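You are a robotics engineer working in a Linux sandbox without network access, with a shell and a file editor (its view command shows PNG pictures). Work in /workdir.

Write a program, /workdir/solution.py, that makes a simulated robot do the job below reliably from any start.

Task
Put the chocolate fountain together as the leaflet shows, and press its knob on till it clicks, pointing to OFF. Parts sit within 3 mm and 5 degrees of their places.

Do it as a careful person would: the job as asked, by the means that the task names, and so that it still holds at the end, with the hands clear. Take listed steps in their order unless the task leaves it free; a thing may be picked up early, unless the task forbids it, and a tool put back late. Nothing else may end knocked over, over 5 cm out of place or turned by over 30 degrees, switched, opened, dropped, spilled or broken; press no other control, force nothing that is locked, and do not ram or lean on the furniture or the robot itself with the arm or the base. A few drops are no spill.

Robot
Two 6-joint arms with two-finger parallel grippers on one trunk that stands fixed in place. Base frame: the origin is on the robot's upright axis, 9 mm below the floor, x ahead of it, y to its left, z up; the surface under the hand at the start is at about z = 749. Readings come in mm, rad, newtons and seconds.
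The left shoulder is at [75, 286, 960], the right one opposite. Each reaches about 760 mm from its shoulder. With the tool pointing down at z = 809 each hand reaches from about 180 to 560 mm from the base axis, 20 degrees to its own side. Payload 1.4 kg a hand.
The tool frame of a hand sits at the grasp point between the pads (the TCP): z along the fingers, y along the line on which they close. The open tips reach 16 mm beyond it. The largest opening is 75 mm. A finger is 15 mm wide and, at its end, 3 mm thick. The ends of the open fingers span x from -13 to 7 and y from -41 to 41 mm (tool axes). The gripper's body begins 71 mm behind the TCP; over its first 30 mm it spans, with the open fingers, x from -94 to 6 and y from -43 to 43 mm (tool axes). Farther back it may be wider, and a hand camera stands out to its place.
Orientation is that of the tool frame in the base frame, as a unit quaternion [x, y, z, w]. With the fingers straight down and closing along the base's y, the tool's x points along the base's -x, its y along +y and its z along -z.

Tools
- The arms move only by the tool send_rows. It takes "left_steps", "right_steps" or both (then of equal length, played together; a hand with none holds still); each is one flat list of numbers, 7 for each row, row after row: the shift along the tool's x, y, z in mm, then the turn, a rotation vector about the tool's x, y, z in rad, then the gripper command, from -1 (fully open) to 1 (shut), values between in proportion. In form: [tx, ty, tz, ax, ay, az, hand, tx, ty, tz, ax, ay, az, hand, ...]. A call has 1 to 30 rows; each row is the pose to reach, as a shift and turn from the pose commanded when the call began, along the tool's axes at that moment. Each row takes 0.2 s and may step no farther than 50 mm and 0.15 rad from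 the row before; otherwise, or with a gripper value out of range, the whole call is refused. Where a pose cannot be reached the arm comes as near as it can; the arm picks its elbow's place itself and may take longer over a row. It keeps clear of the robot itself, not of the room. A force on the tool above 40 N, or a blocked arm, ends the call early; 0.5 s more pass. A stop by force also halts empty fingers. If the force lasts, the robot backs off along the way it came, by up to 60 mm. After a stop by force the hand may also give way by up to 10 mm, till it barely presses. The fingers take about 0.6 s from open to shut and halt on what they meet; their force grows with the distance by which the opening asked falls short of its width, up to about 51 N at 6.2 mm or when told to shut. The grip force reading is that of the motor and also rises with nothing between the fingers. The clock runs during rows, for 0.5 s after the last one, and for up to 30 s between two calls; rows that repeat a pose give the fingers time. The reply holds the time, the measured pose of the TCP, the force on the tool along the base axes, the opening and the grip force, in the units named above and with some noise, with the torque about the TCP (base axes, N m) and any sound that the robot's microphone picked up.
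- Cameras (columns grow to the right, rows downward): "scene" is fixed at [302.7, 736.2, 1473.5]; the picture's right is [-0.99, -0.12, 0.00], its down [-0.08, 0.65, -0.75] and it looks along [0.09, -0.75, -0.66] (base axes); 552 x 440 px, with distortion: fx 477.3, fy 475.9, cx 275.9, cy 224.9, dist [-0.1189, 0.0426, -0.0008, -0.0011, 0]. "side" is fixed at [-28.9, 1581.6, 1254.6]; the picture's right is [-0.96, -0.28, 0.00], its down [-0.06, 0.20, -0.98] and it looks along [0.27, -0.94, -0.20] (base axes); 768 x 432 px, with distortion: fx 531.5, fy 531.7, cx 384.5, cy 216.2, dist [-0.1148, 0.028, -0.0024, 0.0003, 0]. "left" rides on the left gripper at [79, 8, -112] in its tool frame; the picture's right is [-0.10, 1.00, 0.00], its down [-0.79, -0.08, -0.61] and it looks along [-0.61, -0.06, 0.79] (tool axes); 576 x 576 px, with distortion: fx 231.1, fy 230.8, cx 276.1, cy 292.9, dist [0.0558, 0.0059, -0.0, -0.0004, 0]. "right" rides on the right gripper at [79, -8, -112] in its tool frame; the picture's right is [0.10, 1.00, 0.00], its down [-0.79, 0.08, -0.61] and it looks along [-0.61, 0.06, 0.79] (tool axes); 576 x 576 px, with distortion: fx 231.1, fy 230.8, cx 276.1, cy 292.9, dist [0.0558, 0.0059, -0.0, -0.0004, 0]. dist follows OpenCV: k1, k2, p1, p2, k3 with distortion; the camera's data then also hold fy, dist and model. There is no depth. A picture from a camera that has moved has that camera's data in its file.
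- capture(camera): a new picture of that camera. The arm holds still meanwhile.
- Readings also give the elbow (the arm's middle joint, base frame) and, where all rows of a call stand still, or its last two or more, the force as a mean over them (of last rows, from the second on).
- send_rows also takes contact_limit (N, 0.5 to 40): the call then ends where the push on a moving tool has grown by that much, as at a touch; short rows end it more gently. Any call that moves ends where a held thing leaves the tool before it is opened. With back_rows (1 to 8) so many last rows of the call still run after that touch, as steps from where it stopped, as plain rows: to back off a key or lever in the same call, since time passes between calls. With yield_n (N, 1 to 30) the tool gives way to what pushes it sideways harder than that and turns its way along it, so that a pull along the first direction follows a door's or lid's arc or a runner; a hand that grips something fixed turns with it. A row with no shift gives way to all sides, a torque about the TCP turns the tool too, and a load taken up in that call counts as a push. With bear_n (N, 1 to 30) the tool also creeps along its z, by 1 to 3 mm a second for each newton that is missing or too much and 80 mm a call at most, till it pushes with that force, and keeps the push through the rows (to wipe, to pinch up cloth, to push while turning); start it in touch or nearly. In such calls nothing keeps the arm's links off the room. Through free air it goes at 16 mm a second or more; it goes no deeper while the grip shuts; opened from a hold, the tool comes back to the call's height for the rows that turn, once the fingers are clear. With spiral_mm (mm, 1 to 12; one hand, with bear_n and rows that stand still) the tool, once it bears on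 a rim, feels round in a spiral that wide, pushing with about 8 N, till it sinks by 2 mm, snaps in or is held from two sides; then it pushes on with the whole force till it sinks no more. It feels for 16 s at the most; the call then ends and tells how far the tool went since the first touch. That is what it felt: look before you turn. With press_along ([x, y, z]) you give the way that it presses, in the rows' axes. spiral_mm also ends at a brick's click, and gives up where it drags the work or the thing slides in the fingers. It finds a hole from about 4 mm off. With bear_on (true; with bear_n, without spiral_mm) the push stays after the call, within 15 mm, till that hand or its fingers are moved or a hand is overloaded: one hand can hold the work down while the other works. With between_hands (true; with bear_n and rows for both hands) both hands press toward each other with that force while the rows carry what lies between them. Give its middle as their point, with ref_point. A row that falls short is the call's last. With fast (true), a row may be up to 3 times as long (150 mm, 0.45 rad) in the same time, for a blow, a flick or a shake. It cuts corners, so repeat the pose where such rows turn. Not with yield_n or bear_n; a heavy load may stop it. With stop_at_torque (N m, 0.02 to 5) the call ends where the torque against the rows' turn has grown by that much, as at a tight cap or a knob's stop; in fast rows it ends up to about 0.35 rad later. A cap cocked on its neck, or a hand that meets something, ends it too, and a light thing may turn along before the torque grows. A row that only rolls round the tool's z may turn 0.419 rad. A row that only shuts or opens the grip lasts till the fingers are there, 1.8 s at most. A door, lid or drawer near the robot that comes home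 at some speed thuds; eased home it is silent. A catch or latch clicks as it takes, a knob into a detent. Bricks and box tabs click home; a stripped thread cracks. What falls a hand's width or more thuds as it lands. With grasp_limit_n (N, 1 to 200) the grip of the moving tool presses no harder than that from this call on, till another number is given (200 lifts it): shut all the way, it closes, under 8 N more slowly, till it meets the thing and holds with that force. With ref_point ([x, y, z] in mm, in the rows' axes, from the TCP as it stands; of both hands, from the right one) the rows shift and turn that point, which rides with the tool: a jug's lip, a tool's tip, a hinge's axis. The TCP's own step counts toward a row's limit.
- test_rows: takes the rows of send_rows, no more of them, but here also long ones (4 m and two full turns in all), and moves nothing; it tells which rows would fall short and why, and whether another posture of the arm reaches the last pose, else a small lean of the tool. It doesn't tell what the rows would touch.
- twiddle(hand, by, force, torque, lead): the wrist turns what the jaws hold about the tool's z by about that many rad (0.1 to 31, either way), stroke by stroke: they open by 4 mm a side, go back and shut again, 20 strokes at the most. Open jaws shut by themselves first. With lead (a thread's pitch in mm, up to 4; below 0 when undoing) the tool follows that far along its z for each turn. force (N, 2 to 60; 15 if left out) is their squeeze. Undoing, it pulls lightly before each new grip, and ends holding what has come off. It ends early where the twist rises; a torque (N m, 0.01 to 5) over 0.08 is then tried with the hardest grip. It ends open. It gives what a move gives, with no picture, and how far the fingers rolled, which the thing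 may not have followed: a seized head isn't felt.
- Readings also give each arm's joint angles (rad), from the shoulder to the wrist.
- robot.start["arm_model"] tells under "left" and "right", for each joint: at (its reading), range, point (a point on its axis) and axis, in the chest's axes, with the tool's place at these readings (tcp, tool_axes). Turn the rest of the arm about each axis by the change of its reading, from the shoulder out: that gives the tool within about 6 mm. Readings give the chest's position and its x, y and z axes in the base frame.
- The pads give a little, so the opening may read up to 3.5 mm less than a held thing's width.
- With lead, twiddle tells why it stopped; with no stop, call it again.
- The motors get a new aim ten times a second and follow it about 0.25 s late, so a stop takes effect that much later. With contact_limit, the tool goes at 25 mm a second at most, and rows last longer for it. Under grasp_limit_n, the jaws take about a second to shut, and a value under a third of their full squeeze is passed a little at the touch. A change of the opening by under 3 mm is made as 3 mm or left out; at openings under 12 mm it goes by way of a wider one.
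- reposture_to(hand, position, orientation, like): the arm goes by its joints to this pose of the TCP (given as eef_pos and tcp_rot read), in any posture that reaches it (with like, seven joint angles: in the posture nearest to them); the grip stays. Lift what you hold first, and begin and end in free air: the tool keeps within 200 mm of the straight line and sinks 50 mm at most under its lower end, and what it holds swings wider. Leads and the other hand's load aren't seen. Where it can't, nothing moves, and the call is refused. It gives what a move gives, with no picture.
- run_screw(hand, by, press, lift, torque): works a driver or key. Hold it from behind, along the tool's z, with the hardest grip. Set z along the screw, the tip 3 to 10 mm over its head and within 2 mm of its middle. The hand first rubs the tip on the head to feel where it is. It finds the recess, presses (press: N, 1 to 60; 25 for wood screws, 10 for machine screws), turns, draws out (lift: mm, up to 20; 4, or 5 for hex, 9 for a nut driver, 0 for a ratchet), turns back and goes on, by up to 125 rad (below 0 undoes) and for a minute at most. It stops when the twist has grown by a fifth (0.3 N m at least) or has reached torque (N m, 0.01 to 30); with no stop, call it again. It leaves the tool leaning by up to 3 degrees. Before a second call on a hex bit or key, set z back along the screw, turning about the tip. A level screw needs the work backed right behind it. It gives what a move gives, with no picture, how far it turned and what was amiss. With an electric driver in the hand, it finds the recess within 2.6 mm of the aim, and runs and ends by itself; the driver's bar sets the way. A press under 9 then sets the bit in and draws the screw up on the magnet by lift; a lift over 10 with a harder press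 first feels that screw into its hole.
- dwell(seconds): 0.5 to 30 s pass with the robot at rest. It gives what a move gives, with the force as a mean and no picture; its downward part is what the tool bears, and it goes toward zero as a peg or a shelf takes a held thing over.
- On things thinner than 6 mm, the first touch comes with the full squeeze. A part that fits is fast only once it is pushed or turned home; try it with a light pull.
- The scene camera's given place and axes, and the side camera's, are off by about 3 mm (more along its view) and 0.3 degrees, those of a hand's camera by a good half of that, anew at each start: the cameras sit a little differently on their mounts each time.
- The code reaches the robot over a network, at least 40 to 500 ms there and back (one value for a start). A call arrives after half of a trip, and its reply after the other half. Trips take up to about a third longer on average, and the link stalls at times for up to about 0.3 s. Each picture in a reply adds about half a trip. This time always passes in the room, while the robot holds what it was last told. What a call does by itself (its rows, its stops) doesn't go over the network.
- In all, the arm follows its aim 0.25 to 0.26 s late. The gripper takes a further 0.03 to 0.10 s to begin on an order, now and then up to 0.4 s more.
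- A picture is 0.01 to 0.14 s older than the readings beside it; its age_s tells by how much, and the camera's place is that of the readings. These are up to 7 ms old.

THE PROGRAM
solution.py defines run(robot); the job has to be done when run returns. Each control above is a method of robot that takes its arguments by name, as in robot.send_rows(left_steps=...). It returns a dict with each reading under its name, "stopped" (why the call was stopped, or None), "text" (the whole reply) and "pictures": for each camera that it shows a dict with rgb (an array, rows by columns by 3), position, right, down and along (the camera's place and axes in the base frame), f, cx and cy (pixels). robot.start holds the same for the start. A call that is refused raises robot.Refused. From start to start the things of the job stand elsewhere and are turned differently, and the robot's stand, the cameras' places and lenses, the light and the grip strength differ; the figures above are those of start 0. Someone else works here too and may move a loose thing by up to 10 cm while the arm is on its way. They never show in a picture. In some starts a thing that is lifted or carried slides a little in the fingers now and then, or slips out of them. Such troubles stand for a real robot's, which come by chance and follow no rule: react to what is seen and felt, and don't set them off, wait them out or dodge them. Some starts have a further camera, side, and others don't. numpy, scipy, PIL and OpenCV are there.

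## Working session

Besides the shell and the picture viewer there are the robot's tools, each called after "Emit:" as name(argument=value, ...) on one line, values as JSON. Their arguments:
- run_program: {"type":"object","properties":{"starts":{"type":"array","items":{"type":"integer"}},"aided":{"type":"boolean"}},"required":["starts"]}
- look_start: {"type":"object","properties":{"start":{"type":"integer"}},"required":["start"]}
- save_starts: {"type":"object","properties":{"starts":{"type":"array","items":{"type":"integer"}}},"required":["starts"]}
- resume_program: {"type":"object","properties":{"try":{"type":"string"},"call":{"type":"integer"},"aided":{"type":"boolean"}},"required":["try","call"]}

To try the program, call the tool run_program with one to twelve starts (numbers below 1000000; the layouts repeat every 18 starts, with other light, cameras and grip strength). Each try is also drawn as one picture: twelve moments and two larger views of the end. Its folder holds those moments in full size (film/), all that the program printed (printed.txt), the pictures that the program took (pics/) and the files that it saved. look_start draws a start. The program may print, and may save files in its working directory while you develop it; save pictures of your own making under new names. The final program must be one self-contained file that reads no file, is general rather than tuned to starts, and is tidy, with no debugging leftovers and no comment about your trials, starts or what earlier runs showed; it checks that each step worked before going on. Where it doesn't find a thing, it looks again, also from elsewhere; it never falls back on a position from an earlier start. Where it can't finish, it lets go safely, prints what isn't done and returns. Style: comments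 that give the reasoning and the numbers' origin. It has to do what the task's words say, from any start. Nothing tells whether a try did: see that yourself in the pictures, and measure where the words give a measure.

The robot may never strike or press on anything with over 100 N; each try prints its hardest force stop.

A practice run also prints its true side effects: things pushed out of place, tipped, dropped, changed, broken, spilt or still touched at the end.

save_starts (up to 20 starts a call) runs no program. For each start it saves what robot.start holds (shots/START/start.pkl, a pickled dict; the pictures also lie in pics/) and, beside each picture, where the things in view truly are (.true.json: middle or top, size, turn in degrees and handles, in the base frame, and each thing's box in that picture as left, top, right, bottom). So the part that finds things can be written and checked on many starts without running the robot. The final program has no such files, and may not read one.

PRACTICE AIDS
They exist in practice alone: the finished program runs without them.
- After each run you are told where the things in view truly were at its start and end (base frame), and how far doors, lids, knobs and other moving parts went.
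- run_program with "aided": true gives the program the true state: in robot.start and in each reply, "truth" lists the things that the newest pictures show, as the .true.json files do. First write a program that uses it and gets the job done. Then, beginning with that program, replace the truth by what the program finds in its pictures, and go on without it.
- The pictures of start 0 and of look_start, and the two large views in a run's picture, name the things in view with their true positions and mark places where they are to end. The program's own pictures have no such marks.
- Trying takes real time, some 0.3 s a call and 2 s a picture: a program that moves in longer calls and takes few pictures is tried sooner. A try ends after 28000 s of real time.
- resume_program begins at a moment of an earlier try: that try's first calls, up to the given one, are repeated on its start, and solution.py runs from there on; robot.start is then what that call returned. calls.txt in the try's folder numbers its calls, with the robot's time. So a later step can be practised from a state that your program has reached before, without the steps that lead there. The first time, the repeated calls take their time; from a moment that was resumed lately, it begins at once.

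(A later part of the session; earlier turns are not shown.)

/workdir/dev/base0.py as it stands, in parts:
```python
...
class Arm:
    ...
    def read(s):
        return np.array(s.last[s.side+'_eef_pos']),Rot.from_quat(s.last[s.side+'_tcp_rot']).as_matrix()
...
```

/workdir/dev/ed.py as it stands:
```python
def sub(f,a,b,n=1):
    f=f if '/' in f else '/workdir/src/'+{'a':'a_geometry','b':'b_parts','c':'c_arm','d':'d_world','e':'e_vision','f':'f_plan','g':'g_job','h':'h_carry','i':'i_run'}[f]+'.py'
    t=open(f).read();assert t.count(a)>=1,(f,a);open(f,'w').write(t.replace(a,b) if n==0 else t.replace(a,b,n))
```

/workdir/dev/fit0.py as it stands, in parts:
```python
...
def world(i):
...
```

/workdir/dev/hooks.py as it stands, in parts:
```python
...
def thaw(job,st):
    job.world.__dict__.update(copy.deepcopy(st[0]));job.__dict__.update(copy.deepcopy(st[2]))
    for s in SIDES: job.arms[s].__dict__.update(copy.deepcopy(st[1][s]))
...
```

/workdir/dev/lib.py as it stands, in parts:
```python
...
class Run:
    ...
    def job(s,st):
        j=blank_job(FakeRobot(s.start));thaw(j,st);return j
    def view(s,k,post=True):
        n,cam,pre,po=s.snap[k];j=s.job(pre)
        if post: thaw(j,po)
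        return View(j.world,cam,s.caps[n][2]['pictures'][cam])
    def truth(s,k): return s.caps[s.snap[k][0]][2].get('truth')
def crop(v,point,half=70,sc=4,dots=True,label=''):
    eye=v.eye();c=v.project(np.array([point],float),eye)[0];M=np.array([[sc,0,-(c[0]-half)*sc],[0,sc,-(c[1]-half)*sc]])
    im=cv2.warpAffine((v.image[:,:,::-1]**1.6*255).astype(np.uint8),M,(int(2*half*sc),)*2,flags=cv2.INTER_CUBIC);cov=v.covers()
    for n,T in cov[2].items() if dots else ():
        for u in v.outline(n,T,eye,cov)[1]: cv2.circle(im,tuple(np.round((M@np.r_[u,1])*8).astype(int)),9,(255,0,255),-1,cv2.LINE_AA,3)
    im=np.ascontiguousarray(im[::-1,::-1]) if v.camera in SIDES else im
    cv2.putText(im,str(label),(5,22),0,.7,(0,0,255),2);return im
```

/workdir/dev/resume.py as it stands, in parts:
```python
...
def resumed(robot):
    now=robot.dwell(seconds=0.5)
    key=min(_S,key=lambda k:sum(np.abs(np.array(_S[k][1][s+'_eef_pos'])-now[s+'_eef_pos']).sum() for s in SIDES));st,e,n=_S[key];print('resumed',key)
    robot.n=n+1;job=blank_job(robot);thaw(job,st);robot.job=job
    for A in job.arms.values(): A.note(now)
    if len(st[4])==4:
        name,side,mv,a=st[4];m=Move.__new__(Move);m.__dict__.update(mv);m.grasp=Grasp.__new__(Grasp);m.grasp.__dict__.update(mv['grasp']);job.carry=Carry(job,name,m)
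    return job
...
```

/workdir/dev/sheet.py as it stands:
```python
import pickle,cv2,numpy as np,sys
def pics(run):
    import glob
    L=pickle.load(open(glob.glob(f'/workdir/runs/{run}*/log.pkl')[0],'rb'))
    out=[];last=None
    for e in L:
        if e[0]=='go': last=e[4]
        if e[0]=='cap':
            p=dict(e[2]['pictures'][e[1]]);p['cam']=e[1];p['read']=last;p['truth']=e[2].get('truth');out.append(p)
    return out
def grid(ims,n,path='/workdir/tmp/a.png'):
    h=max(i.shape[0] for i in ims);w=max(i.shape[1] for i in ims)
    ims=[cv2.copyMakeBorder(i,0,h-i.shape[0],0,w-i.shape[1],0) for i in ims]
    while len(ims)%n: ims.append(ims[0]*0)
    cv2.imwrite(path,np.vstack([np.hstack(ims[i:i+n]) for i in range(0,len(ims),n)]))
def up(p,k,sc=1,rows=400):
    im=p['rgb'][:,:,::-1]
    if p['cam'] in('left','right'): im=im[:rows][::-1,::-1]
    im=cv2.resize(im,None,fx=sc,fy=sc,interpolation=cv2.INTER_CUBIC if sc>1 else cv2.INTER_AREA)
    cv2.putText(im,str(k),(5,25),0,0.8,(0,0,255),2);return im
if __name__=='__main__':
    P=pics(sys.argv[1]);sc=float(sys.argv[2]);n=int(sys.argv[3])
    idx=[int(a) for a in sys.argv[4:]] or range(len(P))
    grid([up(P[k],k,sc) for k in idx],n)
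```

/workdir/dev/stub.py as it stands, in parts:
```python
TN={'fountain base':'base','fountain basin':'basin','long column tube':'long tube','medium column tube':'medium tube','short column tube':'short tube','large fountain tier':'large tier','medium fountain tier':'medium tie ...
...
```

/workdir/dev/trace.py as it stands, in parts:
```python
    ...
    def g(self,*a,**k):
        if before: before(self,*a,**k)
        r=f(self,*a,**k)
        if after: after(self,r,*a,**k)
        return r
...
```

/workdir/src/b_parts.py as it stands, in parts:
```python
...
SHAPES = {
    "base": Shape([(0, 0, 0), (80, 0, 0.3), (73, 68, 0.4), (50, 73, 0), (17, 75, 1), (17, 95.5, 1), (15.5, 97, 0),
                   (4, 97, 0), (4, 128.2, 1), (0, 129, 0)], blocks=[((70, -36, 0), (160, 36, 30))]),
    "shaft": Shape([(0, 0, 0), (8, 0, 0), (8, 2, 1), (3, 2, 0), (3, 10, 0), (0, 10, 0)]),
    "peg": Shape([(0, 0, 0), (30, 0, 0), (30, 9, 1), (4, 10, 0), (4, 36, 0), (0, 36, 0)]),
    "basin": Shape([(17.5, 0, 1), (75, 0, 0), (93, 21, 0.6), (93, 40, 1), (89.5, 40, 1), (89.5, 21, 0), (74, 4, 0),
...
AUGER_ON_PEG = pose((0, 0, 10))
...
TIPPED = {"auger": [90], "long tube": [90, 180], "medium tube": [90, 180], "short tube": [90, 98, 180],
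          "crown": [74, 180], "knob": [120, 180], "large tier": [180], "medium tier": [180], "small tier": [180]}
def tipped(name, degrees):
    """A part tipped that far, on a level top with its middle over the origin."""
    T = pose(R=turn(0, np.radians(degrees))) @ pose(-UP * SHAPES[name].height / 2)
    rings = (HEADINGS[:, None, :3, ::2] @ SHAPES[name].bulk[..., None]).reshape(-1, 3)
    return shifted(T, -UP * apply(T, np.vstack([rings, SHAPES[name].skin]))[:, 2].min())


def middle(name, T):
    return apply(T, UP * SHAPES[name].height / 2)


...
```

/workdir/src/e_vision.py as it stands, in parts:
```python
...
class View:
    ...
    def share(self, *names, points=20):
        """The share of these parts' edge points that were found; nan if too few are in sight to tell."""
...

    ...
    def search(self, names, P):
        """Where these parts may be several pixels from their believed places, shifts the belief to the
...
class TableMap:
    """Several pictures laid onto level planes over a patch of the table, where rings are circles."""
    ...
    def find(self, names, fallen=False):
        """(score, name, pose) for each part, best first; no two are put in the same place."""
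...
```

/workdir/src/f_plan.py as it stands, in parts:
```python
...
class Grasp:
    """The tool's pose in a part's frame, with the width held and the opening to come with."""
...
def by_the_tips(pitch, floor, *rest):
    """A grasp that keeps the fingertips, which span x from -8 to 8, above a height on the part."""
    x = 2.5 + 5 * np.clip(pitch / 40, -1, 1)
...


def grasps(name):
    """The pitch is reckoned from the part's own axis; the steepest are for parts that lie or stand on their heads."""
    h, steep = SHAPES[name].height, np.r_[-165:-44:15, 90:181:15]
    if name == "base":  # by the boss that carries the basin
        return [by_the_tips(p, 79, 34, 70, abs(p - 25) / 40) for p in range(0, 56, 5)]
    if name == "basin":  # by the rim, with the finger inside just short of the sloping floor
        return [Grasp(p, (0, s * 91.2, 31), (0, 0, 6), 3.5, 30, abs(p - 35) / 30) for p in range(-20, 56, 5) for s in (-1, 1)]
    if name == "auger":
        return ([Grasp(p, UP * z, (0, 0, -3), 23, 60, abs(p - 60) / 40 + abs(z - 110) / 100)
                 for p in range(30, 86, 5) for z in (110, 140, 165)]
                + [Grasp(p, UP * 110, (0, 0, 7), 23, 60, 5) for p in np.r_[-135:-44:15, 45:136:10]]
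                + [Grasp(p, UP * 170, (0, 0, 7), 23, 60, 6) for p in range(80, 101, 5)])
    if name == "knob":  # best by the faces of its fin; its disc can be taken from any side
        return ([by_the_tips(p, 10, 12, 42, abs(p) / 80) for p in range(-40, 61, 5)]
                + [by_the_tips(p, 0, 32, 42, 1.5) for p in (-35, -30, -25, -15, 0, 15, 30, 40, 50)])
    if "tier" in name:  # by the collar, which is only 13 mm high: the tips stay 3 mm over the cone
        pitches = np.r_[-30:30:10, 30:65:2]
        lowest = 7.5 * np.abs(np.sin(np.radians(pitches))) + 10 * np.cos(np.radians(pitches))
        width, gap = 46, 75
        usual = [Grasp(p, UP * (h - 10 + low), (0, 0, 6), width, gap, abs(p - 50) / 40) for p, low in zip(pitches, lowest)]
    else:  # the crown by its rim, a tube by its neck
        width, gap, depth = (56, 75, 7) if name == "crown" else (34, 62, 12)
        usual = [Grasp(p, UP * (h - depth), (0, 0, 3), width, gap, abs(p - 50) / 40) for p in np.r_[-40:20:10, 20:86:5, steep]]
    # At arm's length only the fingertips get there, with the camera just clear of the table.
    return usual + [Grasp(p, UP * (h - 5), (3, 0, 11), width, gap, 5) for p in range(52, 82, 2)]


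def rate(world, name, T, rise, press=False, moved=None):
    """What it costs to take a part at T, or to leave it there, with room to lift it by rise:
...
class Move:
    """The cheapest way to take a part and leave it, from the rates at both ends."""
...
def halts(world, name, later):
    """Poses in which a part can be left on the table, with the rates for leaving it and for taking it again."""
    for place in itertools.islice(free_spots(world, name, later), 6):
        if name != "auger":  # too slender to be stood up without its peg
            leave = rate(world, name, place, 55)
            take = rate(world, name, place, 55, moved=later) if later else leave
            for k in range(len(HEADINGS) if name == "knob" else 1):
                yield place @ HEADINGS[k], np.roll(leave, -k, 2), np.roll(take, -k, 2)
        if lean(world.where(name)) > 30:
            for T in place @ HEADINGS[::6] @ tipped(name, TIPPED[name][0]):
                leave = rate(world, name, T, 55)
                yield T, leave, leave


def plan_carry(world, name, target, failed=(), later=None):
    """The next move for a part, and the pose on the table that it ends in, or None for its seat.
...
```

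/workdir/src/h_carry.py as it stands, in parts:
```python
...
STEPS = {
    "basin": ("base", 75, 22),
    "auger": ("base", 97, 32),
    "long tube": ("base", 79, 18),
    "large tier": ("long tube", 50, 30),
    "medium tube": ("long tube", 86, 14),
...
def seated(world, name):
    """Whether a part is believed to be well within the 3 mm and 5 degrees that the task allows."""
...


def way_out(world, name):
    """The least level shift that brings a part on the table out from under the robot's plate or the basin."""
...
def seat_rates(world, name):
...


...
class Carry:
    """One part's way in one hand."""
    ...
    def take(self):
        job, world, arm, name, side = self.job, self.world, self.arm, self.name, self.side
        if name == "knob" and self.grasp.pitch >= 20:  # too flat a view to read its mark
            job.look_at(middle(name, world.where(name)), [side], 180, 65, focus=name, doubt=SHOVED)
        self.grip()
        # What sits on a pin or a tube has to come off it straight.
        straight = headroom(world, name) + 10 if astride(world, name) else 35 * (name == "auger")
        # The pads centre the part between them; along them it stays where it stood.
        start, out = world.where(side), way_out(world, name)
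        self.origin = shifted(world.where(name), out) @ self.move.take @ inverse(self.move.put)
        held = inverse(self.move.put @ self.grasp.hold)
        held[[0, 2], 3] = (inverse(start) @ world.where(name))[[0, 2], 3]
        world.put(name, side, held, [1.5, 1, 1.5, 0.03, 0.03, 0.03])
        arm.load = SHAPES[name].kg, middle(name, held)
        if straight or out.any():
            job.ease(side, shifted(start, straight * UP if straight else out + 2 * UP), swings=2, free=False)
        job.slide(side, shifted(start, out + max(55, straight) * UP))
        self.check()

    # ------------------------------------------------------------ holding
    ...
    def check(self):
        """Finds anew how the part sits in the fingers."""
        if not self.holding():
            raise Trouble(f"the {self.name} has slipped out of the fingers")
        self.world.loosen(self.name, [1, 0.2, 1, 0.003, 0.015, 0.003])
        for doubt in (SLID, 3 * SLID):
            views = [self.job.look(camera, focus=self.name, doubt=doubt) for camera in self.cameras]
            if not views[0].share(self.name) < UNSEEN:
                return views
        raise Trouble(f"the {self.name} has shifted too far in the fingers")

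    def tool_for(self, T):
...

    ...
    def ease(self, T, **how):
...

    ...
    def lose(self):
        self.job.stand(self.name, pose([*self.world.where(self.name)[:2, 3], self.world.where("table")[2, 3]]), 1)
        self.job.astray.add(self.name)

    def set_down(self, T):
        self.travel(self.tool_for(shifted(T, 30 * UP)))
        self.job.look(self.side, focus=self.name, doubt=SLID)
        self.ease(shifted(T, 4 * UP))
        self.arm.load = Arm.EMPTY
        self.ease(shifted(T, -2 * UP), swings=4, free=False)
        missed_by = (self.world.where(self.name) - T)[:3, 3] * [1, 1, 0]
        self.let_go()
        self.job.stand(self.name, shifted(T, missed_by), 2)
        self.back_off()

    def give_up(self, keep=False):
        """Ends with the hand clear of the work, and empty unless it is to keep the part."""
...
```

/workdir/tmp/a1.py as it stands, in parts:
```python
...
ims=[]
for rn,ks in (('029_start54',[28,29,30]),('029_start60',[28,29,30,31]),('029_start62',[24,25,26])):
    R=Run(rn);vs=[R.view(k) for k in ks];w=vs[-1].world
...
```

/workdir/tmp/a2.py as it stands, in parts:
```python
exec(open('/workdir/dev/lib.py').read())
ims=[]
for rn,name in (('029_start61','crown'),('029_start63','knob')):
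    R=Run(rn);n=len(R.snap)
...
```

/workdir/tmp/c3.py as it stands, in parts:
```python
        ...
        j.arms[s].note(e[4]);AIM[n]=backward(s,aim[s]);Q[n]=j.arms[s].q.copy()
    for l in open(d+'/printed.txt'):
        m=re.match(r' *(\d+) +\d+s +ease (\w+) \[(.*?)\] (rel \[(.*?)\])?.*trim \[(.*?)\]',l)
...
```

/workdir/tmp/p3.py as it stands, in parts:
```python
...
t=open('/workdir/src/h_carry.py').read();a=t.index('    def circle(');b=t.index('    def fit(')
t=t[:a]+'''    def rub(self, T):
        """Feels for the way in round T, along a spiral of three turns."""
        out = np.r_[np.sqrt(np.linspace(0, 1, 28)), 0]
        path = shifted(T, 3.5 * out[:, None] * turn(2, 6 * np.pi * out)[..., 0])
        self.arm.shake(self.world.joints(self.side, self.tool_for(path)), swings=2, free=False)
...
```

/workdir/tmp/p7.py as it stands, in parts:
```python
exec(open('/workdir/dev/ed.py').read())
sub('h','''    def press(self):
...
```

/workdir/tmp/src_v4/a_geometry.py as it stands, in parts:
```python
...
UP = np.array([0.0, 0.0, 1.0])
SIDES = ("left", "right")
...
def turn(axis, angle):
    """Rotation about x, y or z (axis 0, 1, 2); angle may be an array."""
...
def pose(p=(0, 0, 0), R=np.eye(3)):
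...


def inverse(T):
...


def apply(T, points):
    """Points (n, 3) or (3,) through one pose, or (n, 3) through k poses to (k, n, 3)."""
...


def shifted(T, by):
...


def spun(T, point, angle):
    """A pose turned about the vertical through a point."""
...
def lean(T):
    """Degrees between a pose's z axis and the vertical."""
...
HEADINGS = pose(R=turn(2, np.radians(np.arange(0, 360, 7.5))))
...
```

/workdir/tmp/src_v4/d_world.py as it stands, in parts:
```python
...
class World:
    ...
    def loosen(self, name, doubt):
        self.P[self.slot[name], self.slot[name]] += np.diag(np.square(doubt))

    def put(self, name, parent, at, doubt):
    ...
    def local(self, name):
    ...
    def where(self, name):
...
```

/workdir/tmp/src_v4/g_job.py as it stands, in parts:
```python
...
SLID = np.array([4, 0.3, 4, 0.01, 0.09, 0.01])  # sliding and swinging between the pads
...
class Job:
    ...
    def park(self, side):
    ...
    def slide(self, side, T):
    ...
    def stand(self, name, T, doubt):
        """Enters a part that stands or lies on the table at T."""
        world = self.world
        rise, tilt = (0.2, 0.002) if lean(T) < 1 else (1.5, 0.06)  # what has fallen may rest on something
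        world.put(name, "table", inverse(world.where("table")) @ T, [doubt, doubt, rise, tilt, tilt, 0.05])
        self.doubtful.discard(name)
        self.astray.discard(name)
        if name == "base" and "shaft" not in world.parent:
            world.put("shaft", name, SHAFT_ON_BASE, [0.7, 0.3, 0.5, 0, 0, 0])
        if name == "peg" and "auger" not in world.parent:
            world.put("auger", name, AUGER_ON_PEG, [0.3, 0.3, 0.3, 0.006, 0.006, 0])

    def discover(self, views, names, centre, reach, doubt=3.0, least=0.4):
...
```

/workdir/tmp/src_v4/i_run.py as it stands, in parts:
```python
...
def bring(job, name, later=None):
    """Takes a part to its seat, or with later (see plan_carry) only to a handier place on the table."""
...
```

View /workdir/tmp/a.png

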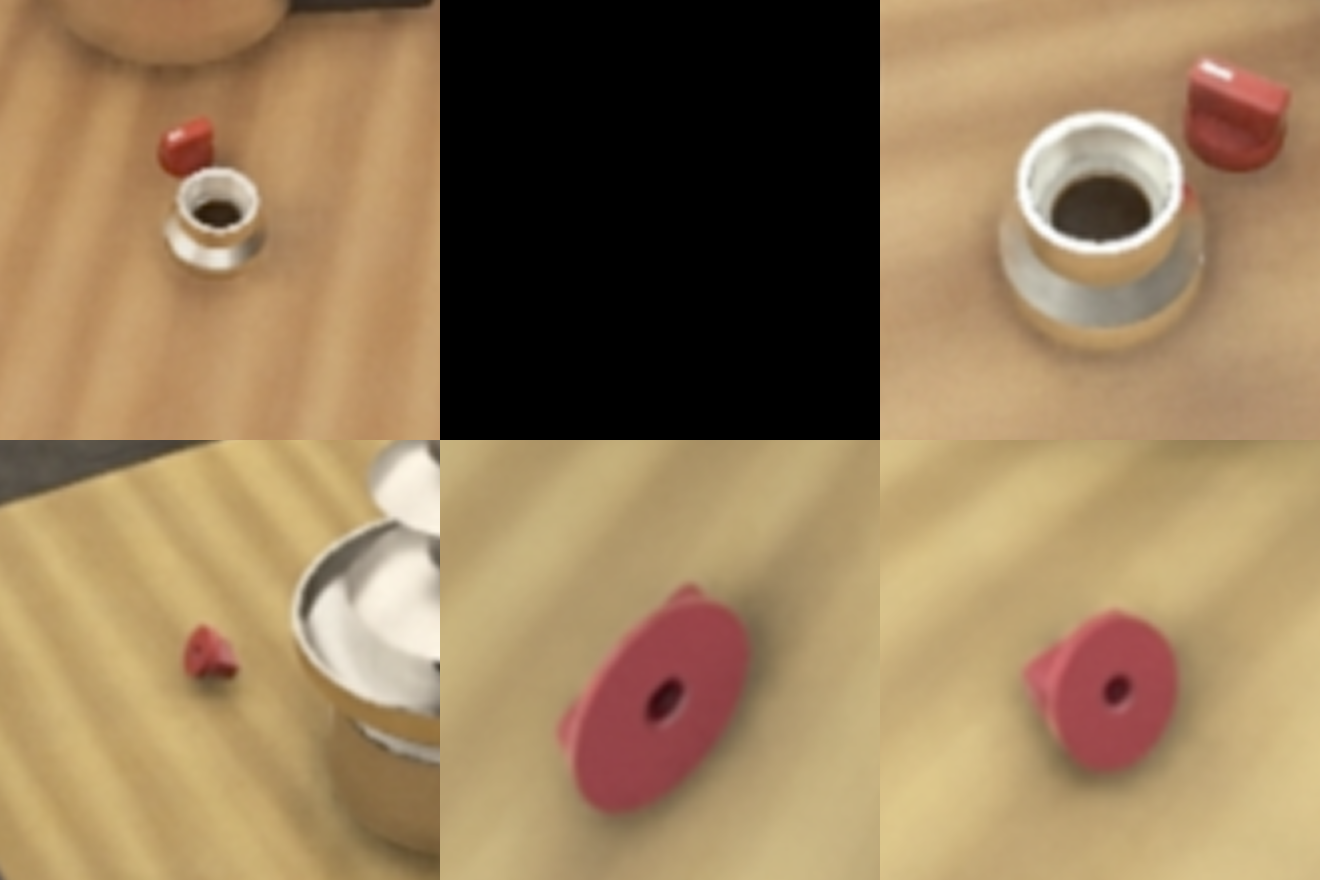

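```bash
cd /workdir; cp -r src tmp/src_v5; cat dev/ed.py; cat > tmp/ed1.py <<'E'
exec(open('/workdir/dev/ed.py').read())
sub('d','''        self.P[self.slot[name], self.slot[name]] += np.diag(np.square(doubt))
''','''        """doubt: how far off each of the six unknowns may be, or rows of ways in which they may be off together."""
        ways = np.diag(doubt) if np.ndim(doubt) == 1 else doubt
        self.P[self.slot[name], self.slot[name]] += ways.T @ ways
''')
sub('g','''        if name == "peg" and "auger" not in world.parent:
            world.put("auger", name, AUGER_ON_PEG, [0.3, 0.3, 0.3, 0.006, 0.006, 0])
''','''        if (name == "peg" and "auger" not in world.parent) or (name == "auger" and lean(T) < 30):  # it stands nowhere else
            world.put("auger", "peg", AUGER_ON_PEG, [0.3, 0.3, 0.3, 0.006, 0.006, 0])
''')
sub('h','''        if straight or out.any():
            job.ease(side, shifted(start, straight * UP if straight else out + 2 * UP), swings=2, free=False)
        job.slide(side, shifted(start, out + max(55, straight) * UP))
        self.check()
''','''        stood = world.where(name)
        for _ in range(3):  # a part that slides down between the pads is lifted anew
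            start = self.tool_for(stood)
            if straight or out.any():
                job.ease(side, shifted(start, straight * UP if straight else out + 2 * UP), swings=2, free=False)
            job.slide(side, shifted(start, out + max(55, straight) * UP))
            self.check()
            if (world.where(name) - stood)[2, 3] > 32:
                break
''')
sub('h','''        start, out = world.where(side), way_out(world, name)
''','''        out = way_out(world, name)
''')
sub('h','''(inverse(start) @ world.where(name))''','''(inverse(world.where(side)) @ world.where(name))''')
sub('h','''        for doubt in (SLID, 3 * SLID):
''','''        held = self.world.local(self.name)
        above_pads = SHAPES[self.name].height - inverse(held)[2, 3]  # it can slide down by that much and still be held
        slid = np.vstack([np.diag(SLID), np.r_[held[:3, 2] * above_pads / 4, 0, 0, 0]])
        for doubt in (slid, 3 * slid):
''')
sub('h','''        self.job.astray.add(self.name)

    def set_down''','''        if self.name != "auger":  # that mostly drops back onto its peg, which the next try to take it will show
            self.job.astray.add(self.name)

    def set_down''')
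sub('h','''        self.job.stand(self.name, shifted(T, missed_by), 2)
''','''        self.job.stand(self.name, shifted(T, missed_by), 2)
        if lean(T) > 30:  # it may roll, or drop onto its foot
            self.job.astray.add(self.name)
''')
sub('f','''[Grasp(p, UP * 170, (0, 0, 7), 23, 60, 6) for p in range(80, 101, 5)])''','''[Grasp(p, UP * z, (0, 0, 7), 23, 60, 6) for p in range(80, 101, 5) for z in (20, 170)])''')
sub('f','''                + [by_the_tips(p, 0, 32, 42, 1.5) for p in (-35, -30, -25, -15, 0, 15, 30, 40, 50)])''','''                + [by_the_tips(p, 0, 32, 42, 1.5) for p in (-35, -30, -25, -15, 0, 15, 30, 40, 50)]
                + [Grasp(p, 6 * UP, (0, 0, 8), 32, 42, 3) for p in (-80, -75, -70)])''')
sub('f','''    # At arm's length''','''        usual += [Grasp(p, 9 * UP, (0, 0, 7), 42, gap, 5) for p in (-150, -135, -120, 135, 150)]  # by the foot
    # At arm's length''')
sub('f','''            for T in place @ HEADINGS[::6] @ tipped(name, TIPPED[name][0]):
                leave = rate(world, name, T, 55)
                yield T, leave, leave
''','''            # A knob that is let go tipped by less than 60 degrees drops onto its disc.
            for T in place @ HEADINGS[::6] @ tipped(name, 42 if name == "knob" else TIPPED[name][0]):
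                leave = rate(world, name, T, 55)
                yield T, leave, take if name == "knob" else leave
''')
E
python3 tmp/ed1.py
cat > tmp/a3.py <<'E'
exec(open('/workdir/dev/lib.py').read())
import time
for rn,name in (('029_start61','crown'),('029_start63','knob'),('029_start62','auger')):
    R=Run(rn);n=len(R.snap);vs=[R.view(k) for k in (n-3,n-2,n-1)];j=R.job(R.snap[n-1][2]);thaw(j,R.snap[n-1][3]);w=j.world
    for v in vs: v.world=w
    c=[np.array(t['centre']) for t in R.truth(n-1) if TN.get(t['name'])==name][0]
    s,_,T=next(TableMap(w,vs,c[:2]-150,c[:2]+150).find([name],True));j.stand(name,T,3);w.unseen=0
    print(rn,s,middle(name,T),lean(T));t=time.process_time()
    src=rate(w,name,w.where(name),55);print(' src',[(g.pitch,g.width,round(c,1)) for g,c in zip(grasps(name),src.min((0,2))) if c<99])
    try:
        m,spot=plan_carry(w,name,seat_rates(w,name));print(' ',m.side,m.grasp.pitch,m.grasp.width,m.cost,None if spot is None else (middle(name,spot),lean(spot)),time.process_time()-t)
    except Trouble as e: print(e)
E
python3 tmp/a3.py
```

```text
def sub(f,a,b,n=1):
    f=f if '/' in f else '/workdir/src/'+{'a':'a_geometry','b':'b_parts','c':'c_arm','d':'d_world','e':'e_vision','f':'f_plan','g':'g_job','h':'h_carry','i':'i_run'}[f]+'.py'
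    t=open(f).read();assert t.count(a)>=1,(f,a);open(f,'w').write(t.replace(a,b) if n==0 else t.replace(a,b,n))
029_start61 0.6783168284358226 [467.5 211.5 765.9] 180.0
 src [(-150, 42, np.float64(3.3)), (-135, 42, np.float64(3.3)), (-120, 42, np.float64(37.7)), (135, 42, np.float64(17.7)), (150, 42, np.float64(4.0))]
  left -120 42 95.47103752652691 (array([405. , 225. , 773.2]), np.float64(74.0)) 21.21952566
029_start63 0.6187293017261273 [375.  189.5 750.2] 119.99999999999999
 src []
no grasp takes the knob to its place
029_start62 0.549003890466408 [ 551.5 -278.5  746.4] 90.0
 src [(np.int64(95), 23, np.float64(57.7)), (np.int64(105), 23, np.float64(35.9)), (np.int64(115), 23, np.float64(32.5)), (np.int64(125), 23, np.float64(37.0)), (np.int64(135), 23, np.float64(61.8)), (80, 23, np.float64(62.2)), (85, 23, np.float64(57.5)), (90, 23, np.float64(53.7)), (95, 23, np.float64(57.2)), (100, 23, np.float64(60.6))]
  right 115 23 36.027855451587186 (array([405. ,  45. , 746.4]), np.float64(90.0)) 5.511888660999997
```

```bash
cd /workdir; cat > tmp/ed1.py <<'E'
exec(open('/workdir/dev/ed.py').read())
sub('f','''[Grasp(p, 6 * UP, (0, 0, 8), 32, 42, 3) for p in (-80, -75, -70)])''','''[Grasp(p, 4 * UP, (2, 0, 11), 32, 42, 3) for p in (-90, -80, -70)])''')
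sub('f','''            # A knob that is let go tipped by less than 60 degrees drops onto its disc.
            for T in place @ HEADINGS[::6] @ tipped(name, 42 if name == "knob" else TIPPED[name][0]):''','''            # The knob drops onto its disc from up to 60 degrees, the crown onto its side from up to 120.
            for T in place @ HEADINGS[::6] @ tipped(name, {"knob": 45, "crown": 102}.get(name, 90)):''')
E
python3 tmp/ed1.py; python3 tmp/a3.py
```

```text
029_start61 0.6783168284358226 [467.5 211.5 765.9] 180.0
 src [(-150, 42, np.float64(3.3)), (-135, 42, np.float64(3.3)), (-120, 42, np.float64(37.7)), (135, 42, np.float64(17.7)), (150, 42, np.float64(4.0))]
  left 150 42 7.275721820858952 (array([ 390. , -195. ,  779.1]), np.float64(102.0)) 4.802035105
029_start63 0.6187293017261273 [375.  189.5 750.2] 119.99999999999999
 src []
no grasp takes the knob to its place
029_start62 0.549003890466408 [ 551.5 -278.5  746.4] 90.0
 src [(np.int64(95), 23, np.float64(57.7)), (np.int64(105), 23, np.float64(35.9)), (np.int64(115), 23, np.float64(32.5)), (np.int64(125), 23, np.float64(37.0)), (np.int64(135), 23, np.float64(61.8)), (80, 23, np.float64(62.2)), (85, 23, np.float64(57.5)), (90, 23, np.float64(53.7)), (95, 23, np.float64(57.2)), (100, 23, np.float64(60.6))]
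  right 115 23 36.027855451587186 (array([405. ,  45. , 746.4]), np.float64(90.0)) 5.5847614
```

```bash
cd /workdir; cat > tmp/a4.py <<'E'
exec(open('/workdir/dev/lib.py').read())
import time
for rn,name in (('029_start63','knob'),):
    R=Run(rn);n=len(R.snap);vs=[R.view(k) for k in (n-3,n-2,n-1)];j=R.job(R.snap[n-1][2]);thaw(j,R.snap[n-1][3]);w=j.world
    for v in vs: v.world=w
    c=[np.array(t['centre']) for t in R.truth(n-1) if TN.get(t['name'])==name][0]
    s,_,T=next(TableMap(w,vs,c[:2]-150,c[:2]+150).find([name],True));j.stand(name,T,3);w.unseen=0
    print(T,w.where('base')[:3,3])
    G=[Grasp(p, 4 * UP, (2, 0, 11), 32, 42, 3) for p in (-120,-110,-100,-90,-80,-70,70,80,90,100,110,120)]
    grasps=lambda n:G
    for a in range(0,360,45):
        src=rate(w,name,spun(T,middle(name,T),np.radians(a)),55);print(a,src.min((0,2)))
    for tip in (45,55):
      for a in range(0,360,45):
        src=rate(w,name,pose((400,300,w.where('table')[2,3]),turn(2,np.radians(a)))@tipped(name,tip),55);print(tip,a,src.min((0,2)))
E
python3 tmp/a4.py
```

```text
[[ -0.1   0.5   0.9 364.6]
 [  1.    0.    0.  189. ]
 [  0.    0.9  -0.5 756.2]
 [  0.    0.    0.    1. ]] [494.5  62.3 739.5]
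0 [inf inf inf inf inf inf inf inf 7.4 2.5 2.3 2.3]
45 [ 3.5  4.1  6.9  inf  inf  inf  inf 32.   3.5  2.6  2.7  2.7]
90 [ 9.7  4.   2.7  2.8  3.   4.3  inf 32.5  4.4  3.4  3.5  4.7]
135 [ inf 49.   4.6  2.3  2.3  3.4  inf  inf  inf  inf  inf  inf]
180 [3.2 2.3 2.2 2.3 3.6 7.3 inf inf inf inf inf inf]
225 [ 2.5  2.6  2.7  2.8  3.1  4.3  inf 32.5  4.5  3.7  3.9  4.5]
270 [ 3.5  4.   6.3  inf  inf  inf  inf  inf 11.5  3.4  2.9  3. ]
315 [ inf  inf  inf  inf  inf  inf  inf  inf  inf  inf  inf 24.6]
45 0 [inf inf inf inf inf 3.3 3.3 4.5 inf inf inf inf]
45 45 [ inf  inf  inf  inf 11.9  4.9  2.3  2.5  2.7 12.5  inf  inf]
45 90 [ inf  inf  inf  inf  inf  inf  2.2  2.2  2.8 39.5  inf  inf]
45 135 [ inf  inf  inf  inf 12.5  5.8  2.3  2.4  2.7 12.5  inf  inf]
45 180 [ inf  inf  inf  inf 53.2  4.1  3.3  3.5  4.7  inf  inf  inf]
45 225 [inf inf inf inf inf  6. inf inf inf inf inf inf]
45 270 [inf inf inf inf inf inf inf inf inf inf inf inf]
45 315 [ inf  inf  inf  inf 15.4  2.7  inf  inf  inf  inf  inf  inf]
55 0 [inf inf inf inf 3.4 2.9 3.2 3.4 5.9 inf inf inf]
55 45 [ inf  inf  inf 11.1  5.   4.1  2.4  2.4  2.5  2.7 10.5  inf]
55 90 [ inf  inf  inf  inf  inf  inf  2.2  2.2  2.2  2.7 32.5  inf]
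55 135 [ inf  inf  inf 11.3  6.1  5.1  2.3  2.4  2.5  2.7 10.5  inf]
55 180 [ inf  inf  inf 51.   4.   3.1  3.1  3.4  3.7  5.5  inf  inf]
55 225 [inf inf inf inf 6.4 2.4 inf inf inf inf inf inf]
55 270 [inf inf inf inf inf 2.4 inf inf inf inf inf inf]
55 315 [ inf  inf  inf 16.3  2.6  2.4  inf  inf  inf  inf  inf  inf]
```

```bash
cd /workdir; cat > tmp/ed1.py <<'E'
exec(open('/workdir/dev/ed.py').read())
sub('f','''for p in (-90, -80, -70)])''','''for p in (-90, -80, -70, 80, 90, 100)])''')
sub('f','''"knob": 45,''','''"knob": 50,''')
E
python3 tmp/ed1.py; python3 tmp/a3.py | grep -v src
cat > tmp/a5.py <<'E'
exec(open('/workdir/dev/lib.py').read())
import re
def replay(R,k,off):
    n,cam,pre,po=R.snap[k];j=R.job(pre);w=j.world
    class Rb:
        def capture(s,camera): return R.caps[n][2]
    j.robot=Rb();side=w.parent['auger'];m=Move.__new__(Move);m.side=side;m.grasp=grasps('auger')[0];c=Carry(j,'auger',m)
    w.anchor['auger']=w.anchor['auger']@pose(off*UP);b=w.local('auger')
    try: v=c.check();s=v[0].share('auger')
    except Trouble: s=-1
    return f'{off}:{(inverse(b)@w.local("auger"))[2,3]:.0f}({s:.2f})'
for rn,k in (('029_start54',24),('029_start60',24)): print(rn,replay(Run(rn),k,0))
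for d in sorted(glob.glob('/workdir/runs/028*')):
    t=open(d+'/printed.txt').read();t=t[t.index('TAKE auger'):];t=t[t.index('gap 0'):];k=int(re.search(r'look#(\d+)',t)[1]);R=Run(os.path.basename(d))
    print(d[-3:],[replay(R,k,o) for o in (0,10,20,35,50)])
E
python3 tmp/a5.py
```

```text
029_start61 0.6783168284358226 [467.5 211.5 765.9] 180.0
  left 150 42 7.275721820858952 (array([ 390. , -195. ,  779.1]), np.float64(102.0)) 4.823551924
029_start63 0.6187293017261273 [375.  189.5 750.2] 119.99999999999999
  left 100 32 7.184624000239721 (array([330. , 225. , 759.5]), np.float64(50.0)) 27.032695913999994
029_start62 0.549003890466408 [ 551.5 -278.5  746.4] 90.0
  right 115 23 36.027855451587186 (array([405. ,  45. , 746.4]), np.float64(90.0)) 5.301309990999997
029_start54 0:0(-1.00)
029_start60 0:-40(0.77)
144 ['0:1(0.71)', '10:-9(0.72)', '20:-19(0.70)', '35:-34(0.70)', '50:-49(0.70)']
145 ['0:1(0.75)', '10:-8(0.74)', '20:-19(0.74)', '35:-34(0.74)', '50:6(0.40)']
147 ['0:1(0.85)', '10:-8(0.84)', '20:-19(0.87)', '35:-34(0.86)', '50:-49(0.87)']
150 ['0:1(0.66)', '10:-8(0.63)', '20:-19(0.66)', '35:-34(0.66)', '50:-49(0.66)']
151 ['0:1(0.80)', '10:-8(0.78)', '20:-19(0.80)', '35:-34(0.81)', '50:-49(0.81)']
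152 ['0:1(0.82)', '10:-8(0.82)', '20:-19(0.83)', '35:1(0.38)', '50:6(0.44)']
155 ['0:1(0.87)', '10:-8(0.88)', '20:-18(0.89)', '35:-33(0.89)', '50:-48(0.89)']
158 ['0:1(0.88)', '10:-7(0.87)', '20:-19(0.89)', '35:-34(0.89)', '50:-49(0.89)']
159 ['0:2(0.83)', '10:-7(0.83)', '20:-18(0.83)', '35:-33(0.83)', '50:-48(0.83)']
161 ['0:1(0.71)', '10:-8(0.75)', '20:-19(0.73)', '35:-34(0.71)', '50:-49(0.74)']
```

```bash
cd /workdir; sed -i 's|above_pads / 4|above_pads / 2.5|' src/h_carry.py; python3 tmp/a5.py
```

```text
029_start54 0:96(0.45)
029_start60 0:-40(0.77)
144 ['0:1(0.71)', '10:-9(0.70)', '20:-19(0.70)', '35:-34(0.72)', '50:-49(0.70)']
145 ['0:1(0.75)', '10:-8(0.74)', '20:-19(0.74)', '35:-34(0.74)', '50:-49(0.74)']
147 ['0:1(0.85)', '10:-8(0.84)', '20:-19(0.87)', '35:-34(0.87)', '50:-49(0.87)']
150 ['0:1(0.66)', '10:-8(0.63)', '20:-19(0.66)', '35:-34(0.66)', '50:-49(0.66)']
151 ['0:1(0.80)', '10:-8(0.78)', '20:-19(0.81)', '35:-34(0.81)', '50:-49(0.81)']
152 ['0:1(0.82)', '10:-8(0.82)', '20:-19(0.83)', '35:1(0.38)', '50:6(0.44)']
155 ['0:1(0.87)', '10:-8(0.88)', '20:-18(0.88)', '35:-33(0.87)', '50:-48(0.89)']
158 ['0:1(0.88)', '10:-7(0.87)', '20:-19(0.89)', '35:-34(0.89)', '50:-49(0.89)']
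159 ['0:2(0.83)', '10:-7(0.83)', '20:-18(0.83)', '35:-33(0.83)', '50:-48(0.83)']
161 ['0:1(0.71)', '10:-8(0.75)', '20:-19(0.73)', '35:-34(0.74)', '50:-49(0.74)']
```

```bash
cd /workdir; cat > tmp/ed1.py <<'E'
exec(open('/workdir/dev/ed.py').read())
sub('h','''        slid = np.vstack([np.diag(SLID), np.r_[held[:3, 2] * above_pads / 2.5, 0, 0, 0]])
        for doubt in (slid, 3 * slid):
''','''        for slid in (SLID, 3 * SLID):
            doubt = np.vstack([np.diag(slid), np.r_[held[:3, 2] * above_pads / 2.5, 0, 0, 0]])
''')
E
python3 tmp/ed1.py; cat > tmp/a6.py <<'E'
exec(open('/workdir/tmp/a5.py').read().split("for rn,k")[0])
R=Run('029_start54');print([replay(R,24,o) for o in (0,-20,-40,-54)])
R2=Run('028_start152');t=open(R2.d+'/printed.txt').read();t=t[t.index('TAKE auger'):];t=t[t.index('gap 0'):];k=int(re.search(r'look#(\d+)',t)[1])
v=R.view(24);v2=R2.view(k)
cv2.imwrite('tmp/a.png',np.hstack([crop(x,middle('auger',x.world.where('auger')),130,2.4) for x in (v,v2)]))
E
python3 tmp/a6.py
```

```text
['0:0(-1.00)', '-20:2(0.32)', '-40:-0(0.32)', '-54:0(-1.00)']
```

View /workdir/tmp/a.png

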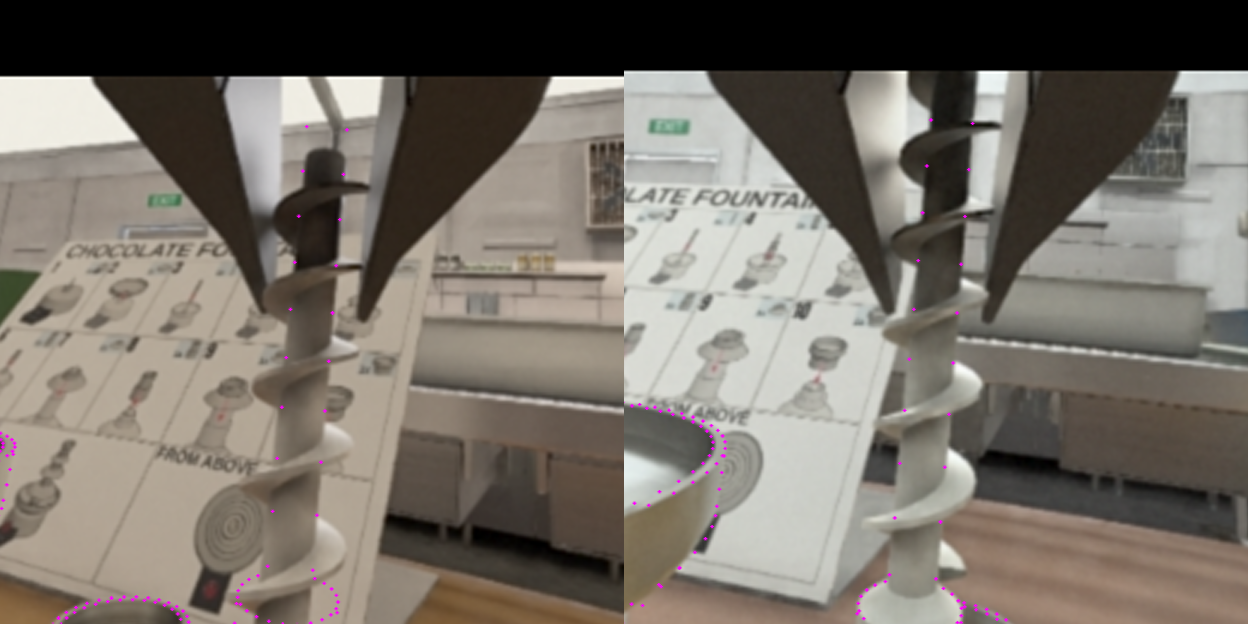

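```bash
cd /workdir; cat > tmp/a6.py <<'E'
exec(open('/workdir/tmp/a5.py').read().split("for rn,k")[0])
R=Run('029_start54')
v=R.view(24,False);w=v.world;w.anchor['auger']=w.anchor['auger']@pose(-54*UP);v2=R.view(23)
cv2.imwrite('tmp/a.png',np.hstack([crop(x,apply(x.world.where('auger'),40*UP),80,3.5) for x in (v,v2)]))
E
python3 tmp/a6.py
```

```text
(no output)
```

View /workdir/tmp/a.png

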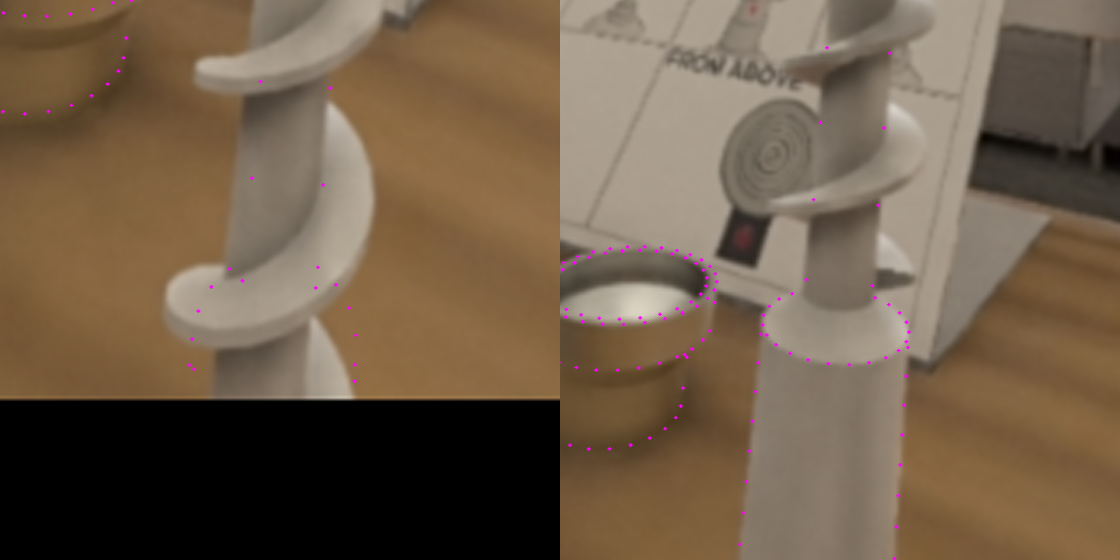

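```bash
cd /workdir
cat > tmp/e30.py <<'E'
def main(robot):
    job=resumed(robot)
    todo=[n for n in STEPS if not seated(job.world,n)][:1]
    for n in todo: bring(job,n)
    for s in SIDES: job.park(s)
E
python3 dev/resume.py tmp/e30.py 029_start61:325 029_start63:401 029_start62:75; sed -n 74,77p runs/029_start62/calls.txt | cut -c1-150
```

```text
690831
74 239.1 s send_rows
75 243.9 s send_rows
76 244.3 s capture
77 248.5 s send_rows
```

Emit:
resume_program(try="029_start62", call=75, aided=true)

```text
start 62: the program ran to its end; ended at 262 s after 7 calls; force stops 0; side effects: none; picture: runs/030_start62/film.png
truly, at the start (base frame, mm): fountain base middle [452.0, -126.0, 798.0], turned -106.0 degrees; fountain basin middle [461.0, 135.0, 753.0], turned -102.0 degrees; long column tube middle [589.0, 53.0, 783.0], turned -92.0 degrees; large fountain tier middle [276.0, -327.0, 751.0], turned -100.0 degrees; medium column tube middle [256.0, -174.0, 771.0], turned -2.0 degrees; medium fountain tier middle [470.0, -451.0, 749.0], turned -42.0 degrees; short column tube middle [281.0, -53.0, 763.0], turned 31.0 degrees; small fountain tier middle [632.0, 179.0, 747.0], turned -105.0 degrees; fountain crown middle [582.0, -304.0, 751.0], turned 2.0 degrees; fountain auger middle [471.0, -286.0, 839.0], turned -77.0 degrees; fountain knob middle [307.0, 101.0, 745.0], turned 66.0 degrees; drying peg middle [471.0, -286.0, 751.0], turned -77.0 degrees
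truly, at the end (base frame, mm): fountain base middle [452.0, -126.0, 798.0], turned -106.0 degrees; fountain basin middle [491.0, -136.0, 828.0], turned -124.0 degrees; long column tube middle [589.0, 53.0, 783.0], turned -92.0 degrees; large fountain tier middle [276.0, -327.0, 751.0], turned -100.0 degrees; medium column tube middle [256.0, -174.0, 771.0], turned -2.0 degrees; medium fountain tier middle [470.0, -451.0, 749.0], turned -42.0 degrees; short column tube middle [281.0, -53.0, 763.0], turned 31.0 degrees; small fountain tier middle [632.0, 179.0, 747.0], turned -105.0 degrees; fountain crown middle [591.0, -294.0, 751.0], turned -24.0 degrees; fountain auger middle [550.0, -283.0, 745.0], turned -53.0 degrees; fountain knob middle [307.0, 101.0, 745.0], turned 66.0 degrees
```

Emit:
resume_program(try="029_start61", call=325, aided=true)

```text
start 61: the program ran to its end; ended at 1193 s after 65 calls; force stops 0; side effects: none; picture: runs/031_start61/film.png
truly, at the start (base frame, mm): fountain base middle [449.0, 13.0, 814.0], turned -86.0 degrees; fountain basin middle [438.0, 329.0, 769.0], turned 82.0 degrees; long column tube middle [580.0, 146.0, 799.0], turned 131.0 degrees; large fountain tier middle [317.0, -235.0, 767.0], turned 159.0 degrees; medium column tube middle [668.0, 40.0, 787.0], turned -158.0 degrees; medium fountain tier middle [504.0, -227.0, 765.0], turned 75.0 degrees; short column tube middle [625.0, -96.0, 779.0], turned 93.0 degrees; small fountain tier middle [581.0, 245.0, 763.0], turned -97.0 degrees; fountain crown middle [677.0, 161.0, 767.0], turned 4.0 degrees; fountain auger middle [642.0, -259.0, 855.0], turned -111.0 degrees; fountain knob middle [481.0, 156.0, 761.0], turned -61.0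 degrees; green lead middle [322.0, -419.0, 752.0]; green plug middle [462.0, -421.0, 757.0], turned -102.0 degrees; drying peg middle [642.0, -259.0, 767.0], turned -111.0 degrees; green plug middle [451.0, -472.0, 757.0], turned -102.0 degrees
truly, at the end (base frame, mm): fountain base middle [449.0, 13.0, 814.0], turned -86.0 degrees; fountain basin middle [490.0, 15.0, 844.0], turned 43.0 degrees; long column tube middle [490.0, 15.0, 878.0], turned 135.0 degrees; large fountain tier middle [490.0, 16.0, 896.0], turned 144.0 degrees; medium column tube middle [490.0, 15.0, 952.0], turned -140.0 degrees; medium fountain tier middle [490.0, 15.0, 960.0], turned 103.0 degrees; short column tube middle [490.0, 15.0, 1006.0], turned 82.0 degrees; small fountain tier middle [491.0, 15.0, 1008.0], turned -124.0 degrees; fountain crown middle [490.0, 16.0, 1040.0], turned 134.0 degrees; fountain auger middle [489.0, 16.0, 942.0], turned -81.0 degrees; fountain knob middle [481.0, 156.0, 761.0], turned -61.0 degrees
truly, parts that move: date tag printer roll cover turns from 0 (shut) to 100 (open) degrees: 5.8 at the start, 5.8 to 5.8 on the way, 5.8 at the end
```

Emit:
resume_program(try="029_start63", call=401, aided=true)

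```text
start 63: the program ran to its end; ended at 1522 s after 142 calls; force stops 0; side effects: none; picture: runs/032_start63/film.png
truly, at the start (base frame, mm): fountain base middle [539.0, 88.0, 802.0], turned 103.0 degrees; fountain basin middle [306.0, 259.0, 758.0], turned -75.0 degrees; long column tube middle [557.0, 248.0, 788.0], turned -59.0 degrees; large fountain tier middle [380.0, -231.0, 756.0], turned -10.0 degrees; medium column tube middle [377.0, 36.0, 776.0], turned -22.0 degrees; medium fountain tier middle [669.0, -220.0, 754.0], turned 46.0 degrees; short column tube middle [368.0, -77.0, 768.0], turned -171.0 degrees; small fountain tier middle [551.0, 371.0, 752.0], turned -152.0 degrees; fountain crown middle [552.0, -67.0, 756.0], turned 106.0 degrees; fountain auger middle [694.0, -66.0, 844.0], turned -73.0 degrees; fountain knob middle [307.0, 44.0, 750.0], turned 158.0 degrees; green lead middle [497.0, -426.0, 741.0]
truly, at the end (base frame, mm): fountain base middle [530.0, 81.0, 802.0], turned 125.0 degrees; fountain basin middle [497.0, 59.0, 833.0], turned -109.0 degrees; long column tube middle [497.0, 58.0, 867.0], turned -85.0 degrees; large fountain tier middle [497.0, 58.0, 885.0], turned 58.0 degrees; medium column tube middle [498.0, 58.0, 941.0], turned -149.0 degrees; medium fountain tier middle [498.0, 59.0, 949.0], turned 78.0 degrees; short column tube middle [498.0, 58.0, 995.0], turned -142.0 degrees; small fountain tier middle [498.0, 57.0, 997.0], turned 173.0 degrees; fountain crown middle [497.0, 57.0, 1029.0], turned 49.0 degrees; fountain auger middle [497.0, 58.0, 931.0], turned -52.0 degrees; fountain knob middle [599.0, 129.0, 783.0], turned 125.0 degrees
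truly, parts that move: date tag printer roll cover turns from 0 (shut) to 100 (open) degrees: 7.6 at the start, 7.6 to 7.6 on the way, 7.6 at the end
```

```bash
cd /workdir; dev/lg 030_start62 0 999 200; dev/lg 031_start61 0 999 150 | grep -v "look#\|ease"; dev/lg 032_start63 0 999 150 | grep -v "look#\|ease"
```

```text
resumed 029_start62:75
 76 245s ASSEMBLE auger cpu 0
 76 245s FIND_AGAIN auger cpu 0
 77 245s look#0 scene base:70/94 basin:97/152 lotu:90/55 lati:82/44 metu:51/43 meti:82/52 shtu:83/42 smti:93/65 crown:42/50 knob:66/37 | crown[-10 -10 -0]
 79 250s look#1 right base:81/98 peg:100/29 basin:86/162 lotu:72/42 lati:80/23 meti:92/83 shtu:75/23 smti:88/40 crown:34/63 | crown[-10 -11 0]
 find auger:0.47@474,-335
 81 255s look#2 right base:69/35 peg:84/31 basin:97/122 meti:95/82 crown:18/68 | crown[-10 -10 0]
 find auger:0.54@475,-336
 !! Trouble no grasp takes the auger to its place
resumed 029_start61:325
 326 1007s ASSEMBLE crown cpu 1
 326 1007s FIND_AGAIN crown cpu 1
 find crown:0.57@468,211
 find crown:0.66@468,212
 332 1025s TAKE crown left p150 y-90 w42 c7 cpu 9
 333 gap 75 -> 74.5
 340 gap 0 -> 40.6
 342 1053s SET_DOWN crown left p150 y-90 w42 c7 cpu 10
 349 gap 75 -> 74.9
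 352 1089s FIND_AGAIN crown cpu 12
 find crown:0.46@364,-175
 find crown:0.48@364,-175
 358 1107s TAKE crown right p50 y-150 w56 c2 cpu 18
 359 gap 75 -> 74.9
 366 gap 0 -> 54.6
 368 1132s FIT crown right p50 y-150 w56 c2 cpu 19
 385 gap 75 -> 74.9
END 390 1193.1 cpu 23.336319473
resumed 029_start63:401
 402 1087s ASSEMBLE knob cpu 1
 402 1087s FIND_AGAIN knob cpu 1
 find knob:0.60@364,189
 find knob:0.59@364,188
 408 1107s TAKE knob left p100 y-105 w32 c8 cpu 32
 411 gap 42 -> 41.6
 418 gap 0 -> 30.8
 420 1157s SET_DOWN knob left p100 y-105 w32 c8 cpu 34
 428 gap 42 -> 42.0
 431 1184s FIND_AGAIN knob cpu 34
 find knob:0.66@318,242
 find knob:0.68@317,242
 437 1203s TAKE knob left p0 y0 w12 c2 cpu 46
 438 gap 42 -> 42.0
 445 gap 0 -> 11.2
 447 1224s SET_DOWN knob left p0 y0 w12 c2 cpu 47
 454 gap 42 -> 42.0
 457 1248s TAKE knob left p-25 y-120 w32 c10 cpu 49
 458 gap 42 -> 42.0
 465 gap 0 -> 30.8
 467 1271s FIT knob left p-25 y-120 w32 c10 cpu 49
 489 1344s PRESS knob left p-25 y-120 w32 c10 cpu 53
 491 1350s RUB knob left p-25 y-120 w32 c10 cpu 53
 495 1368s RUB knob left p-25 y-120 w32 c10 cpu 53
 499 1385s RUB knob left p-25 y-120 w32 c10 cpu 53
 503 1402s RUB knob left p-25 y-120 w32 c10 cpu 53
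 519 1454s PRESS knob left p-25 y-120 w32 c10 cpu 54
 521 1460s RUB knob left p-25 y-120 w32 c10 cpu 54
 525 1476s RUB knob left p-25 y-120 w32 c10 cpu 54
 [call 533 send_rows ['heard: snap'] None ]
 536 gap 42 -> 42.4
END 543 1521.5 cpu 54.779932637
```

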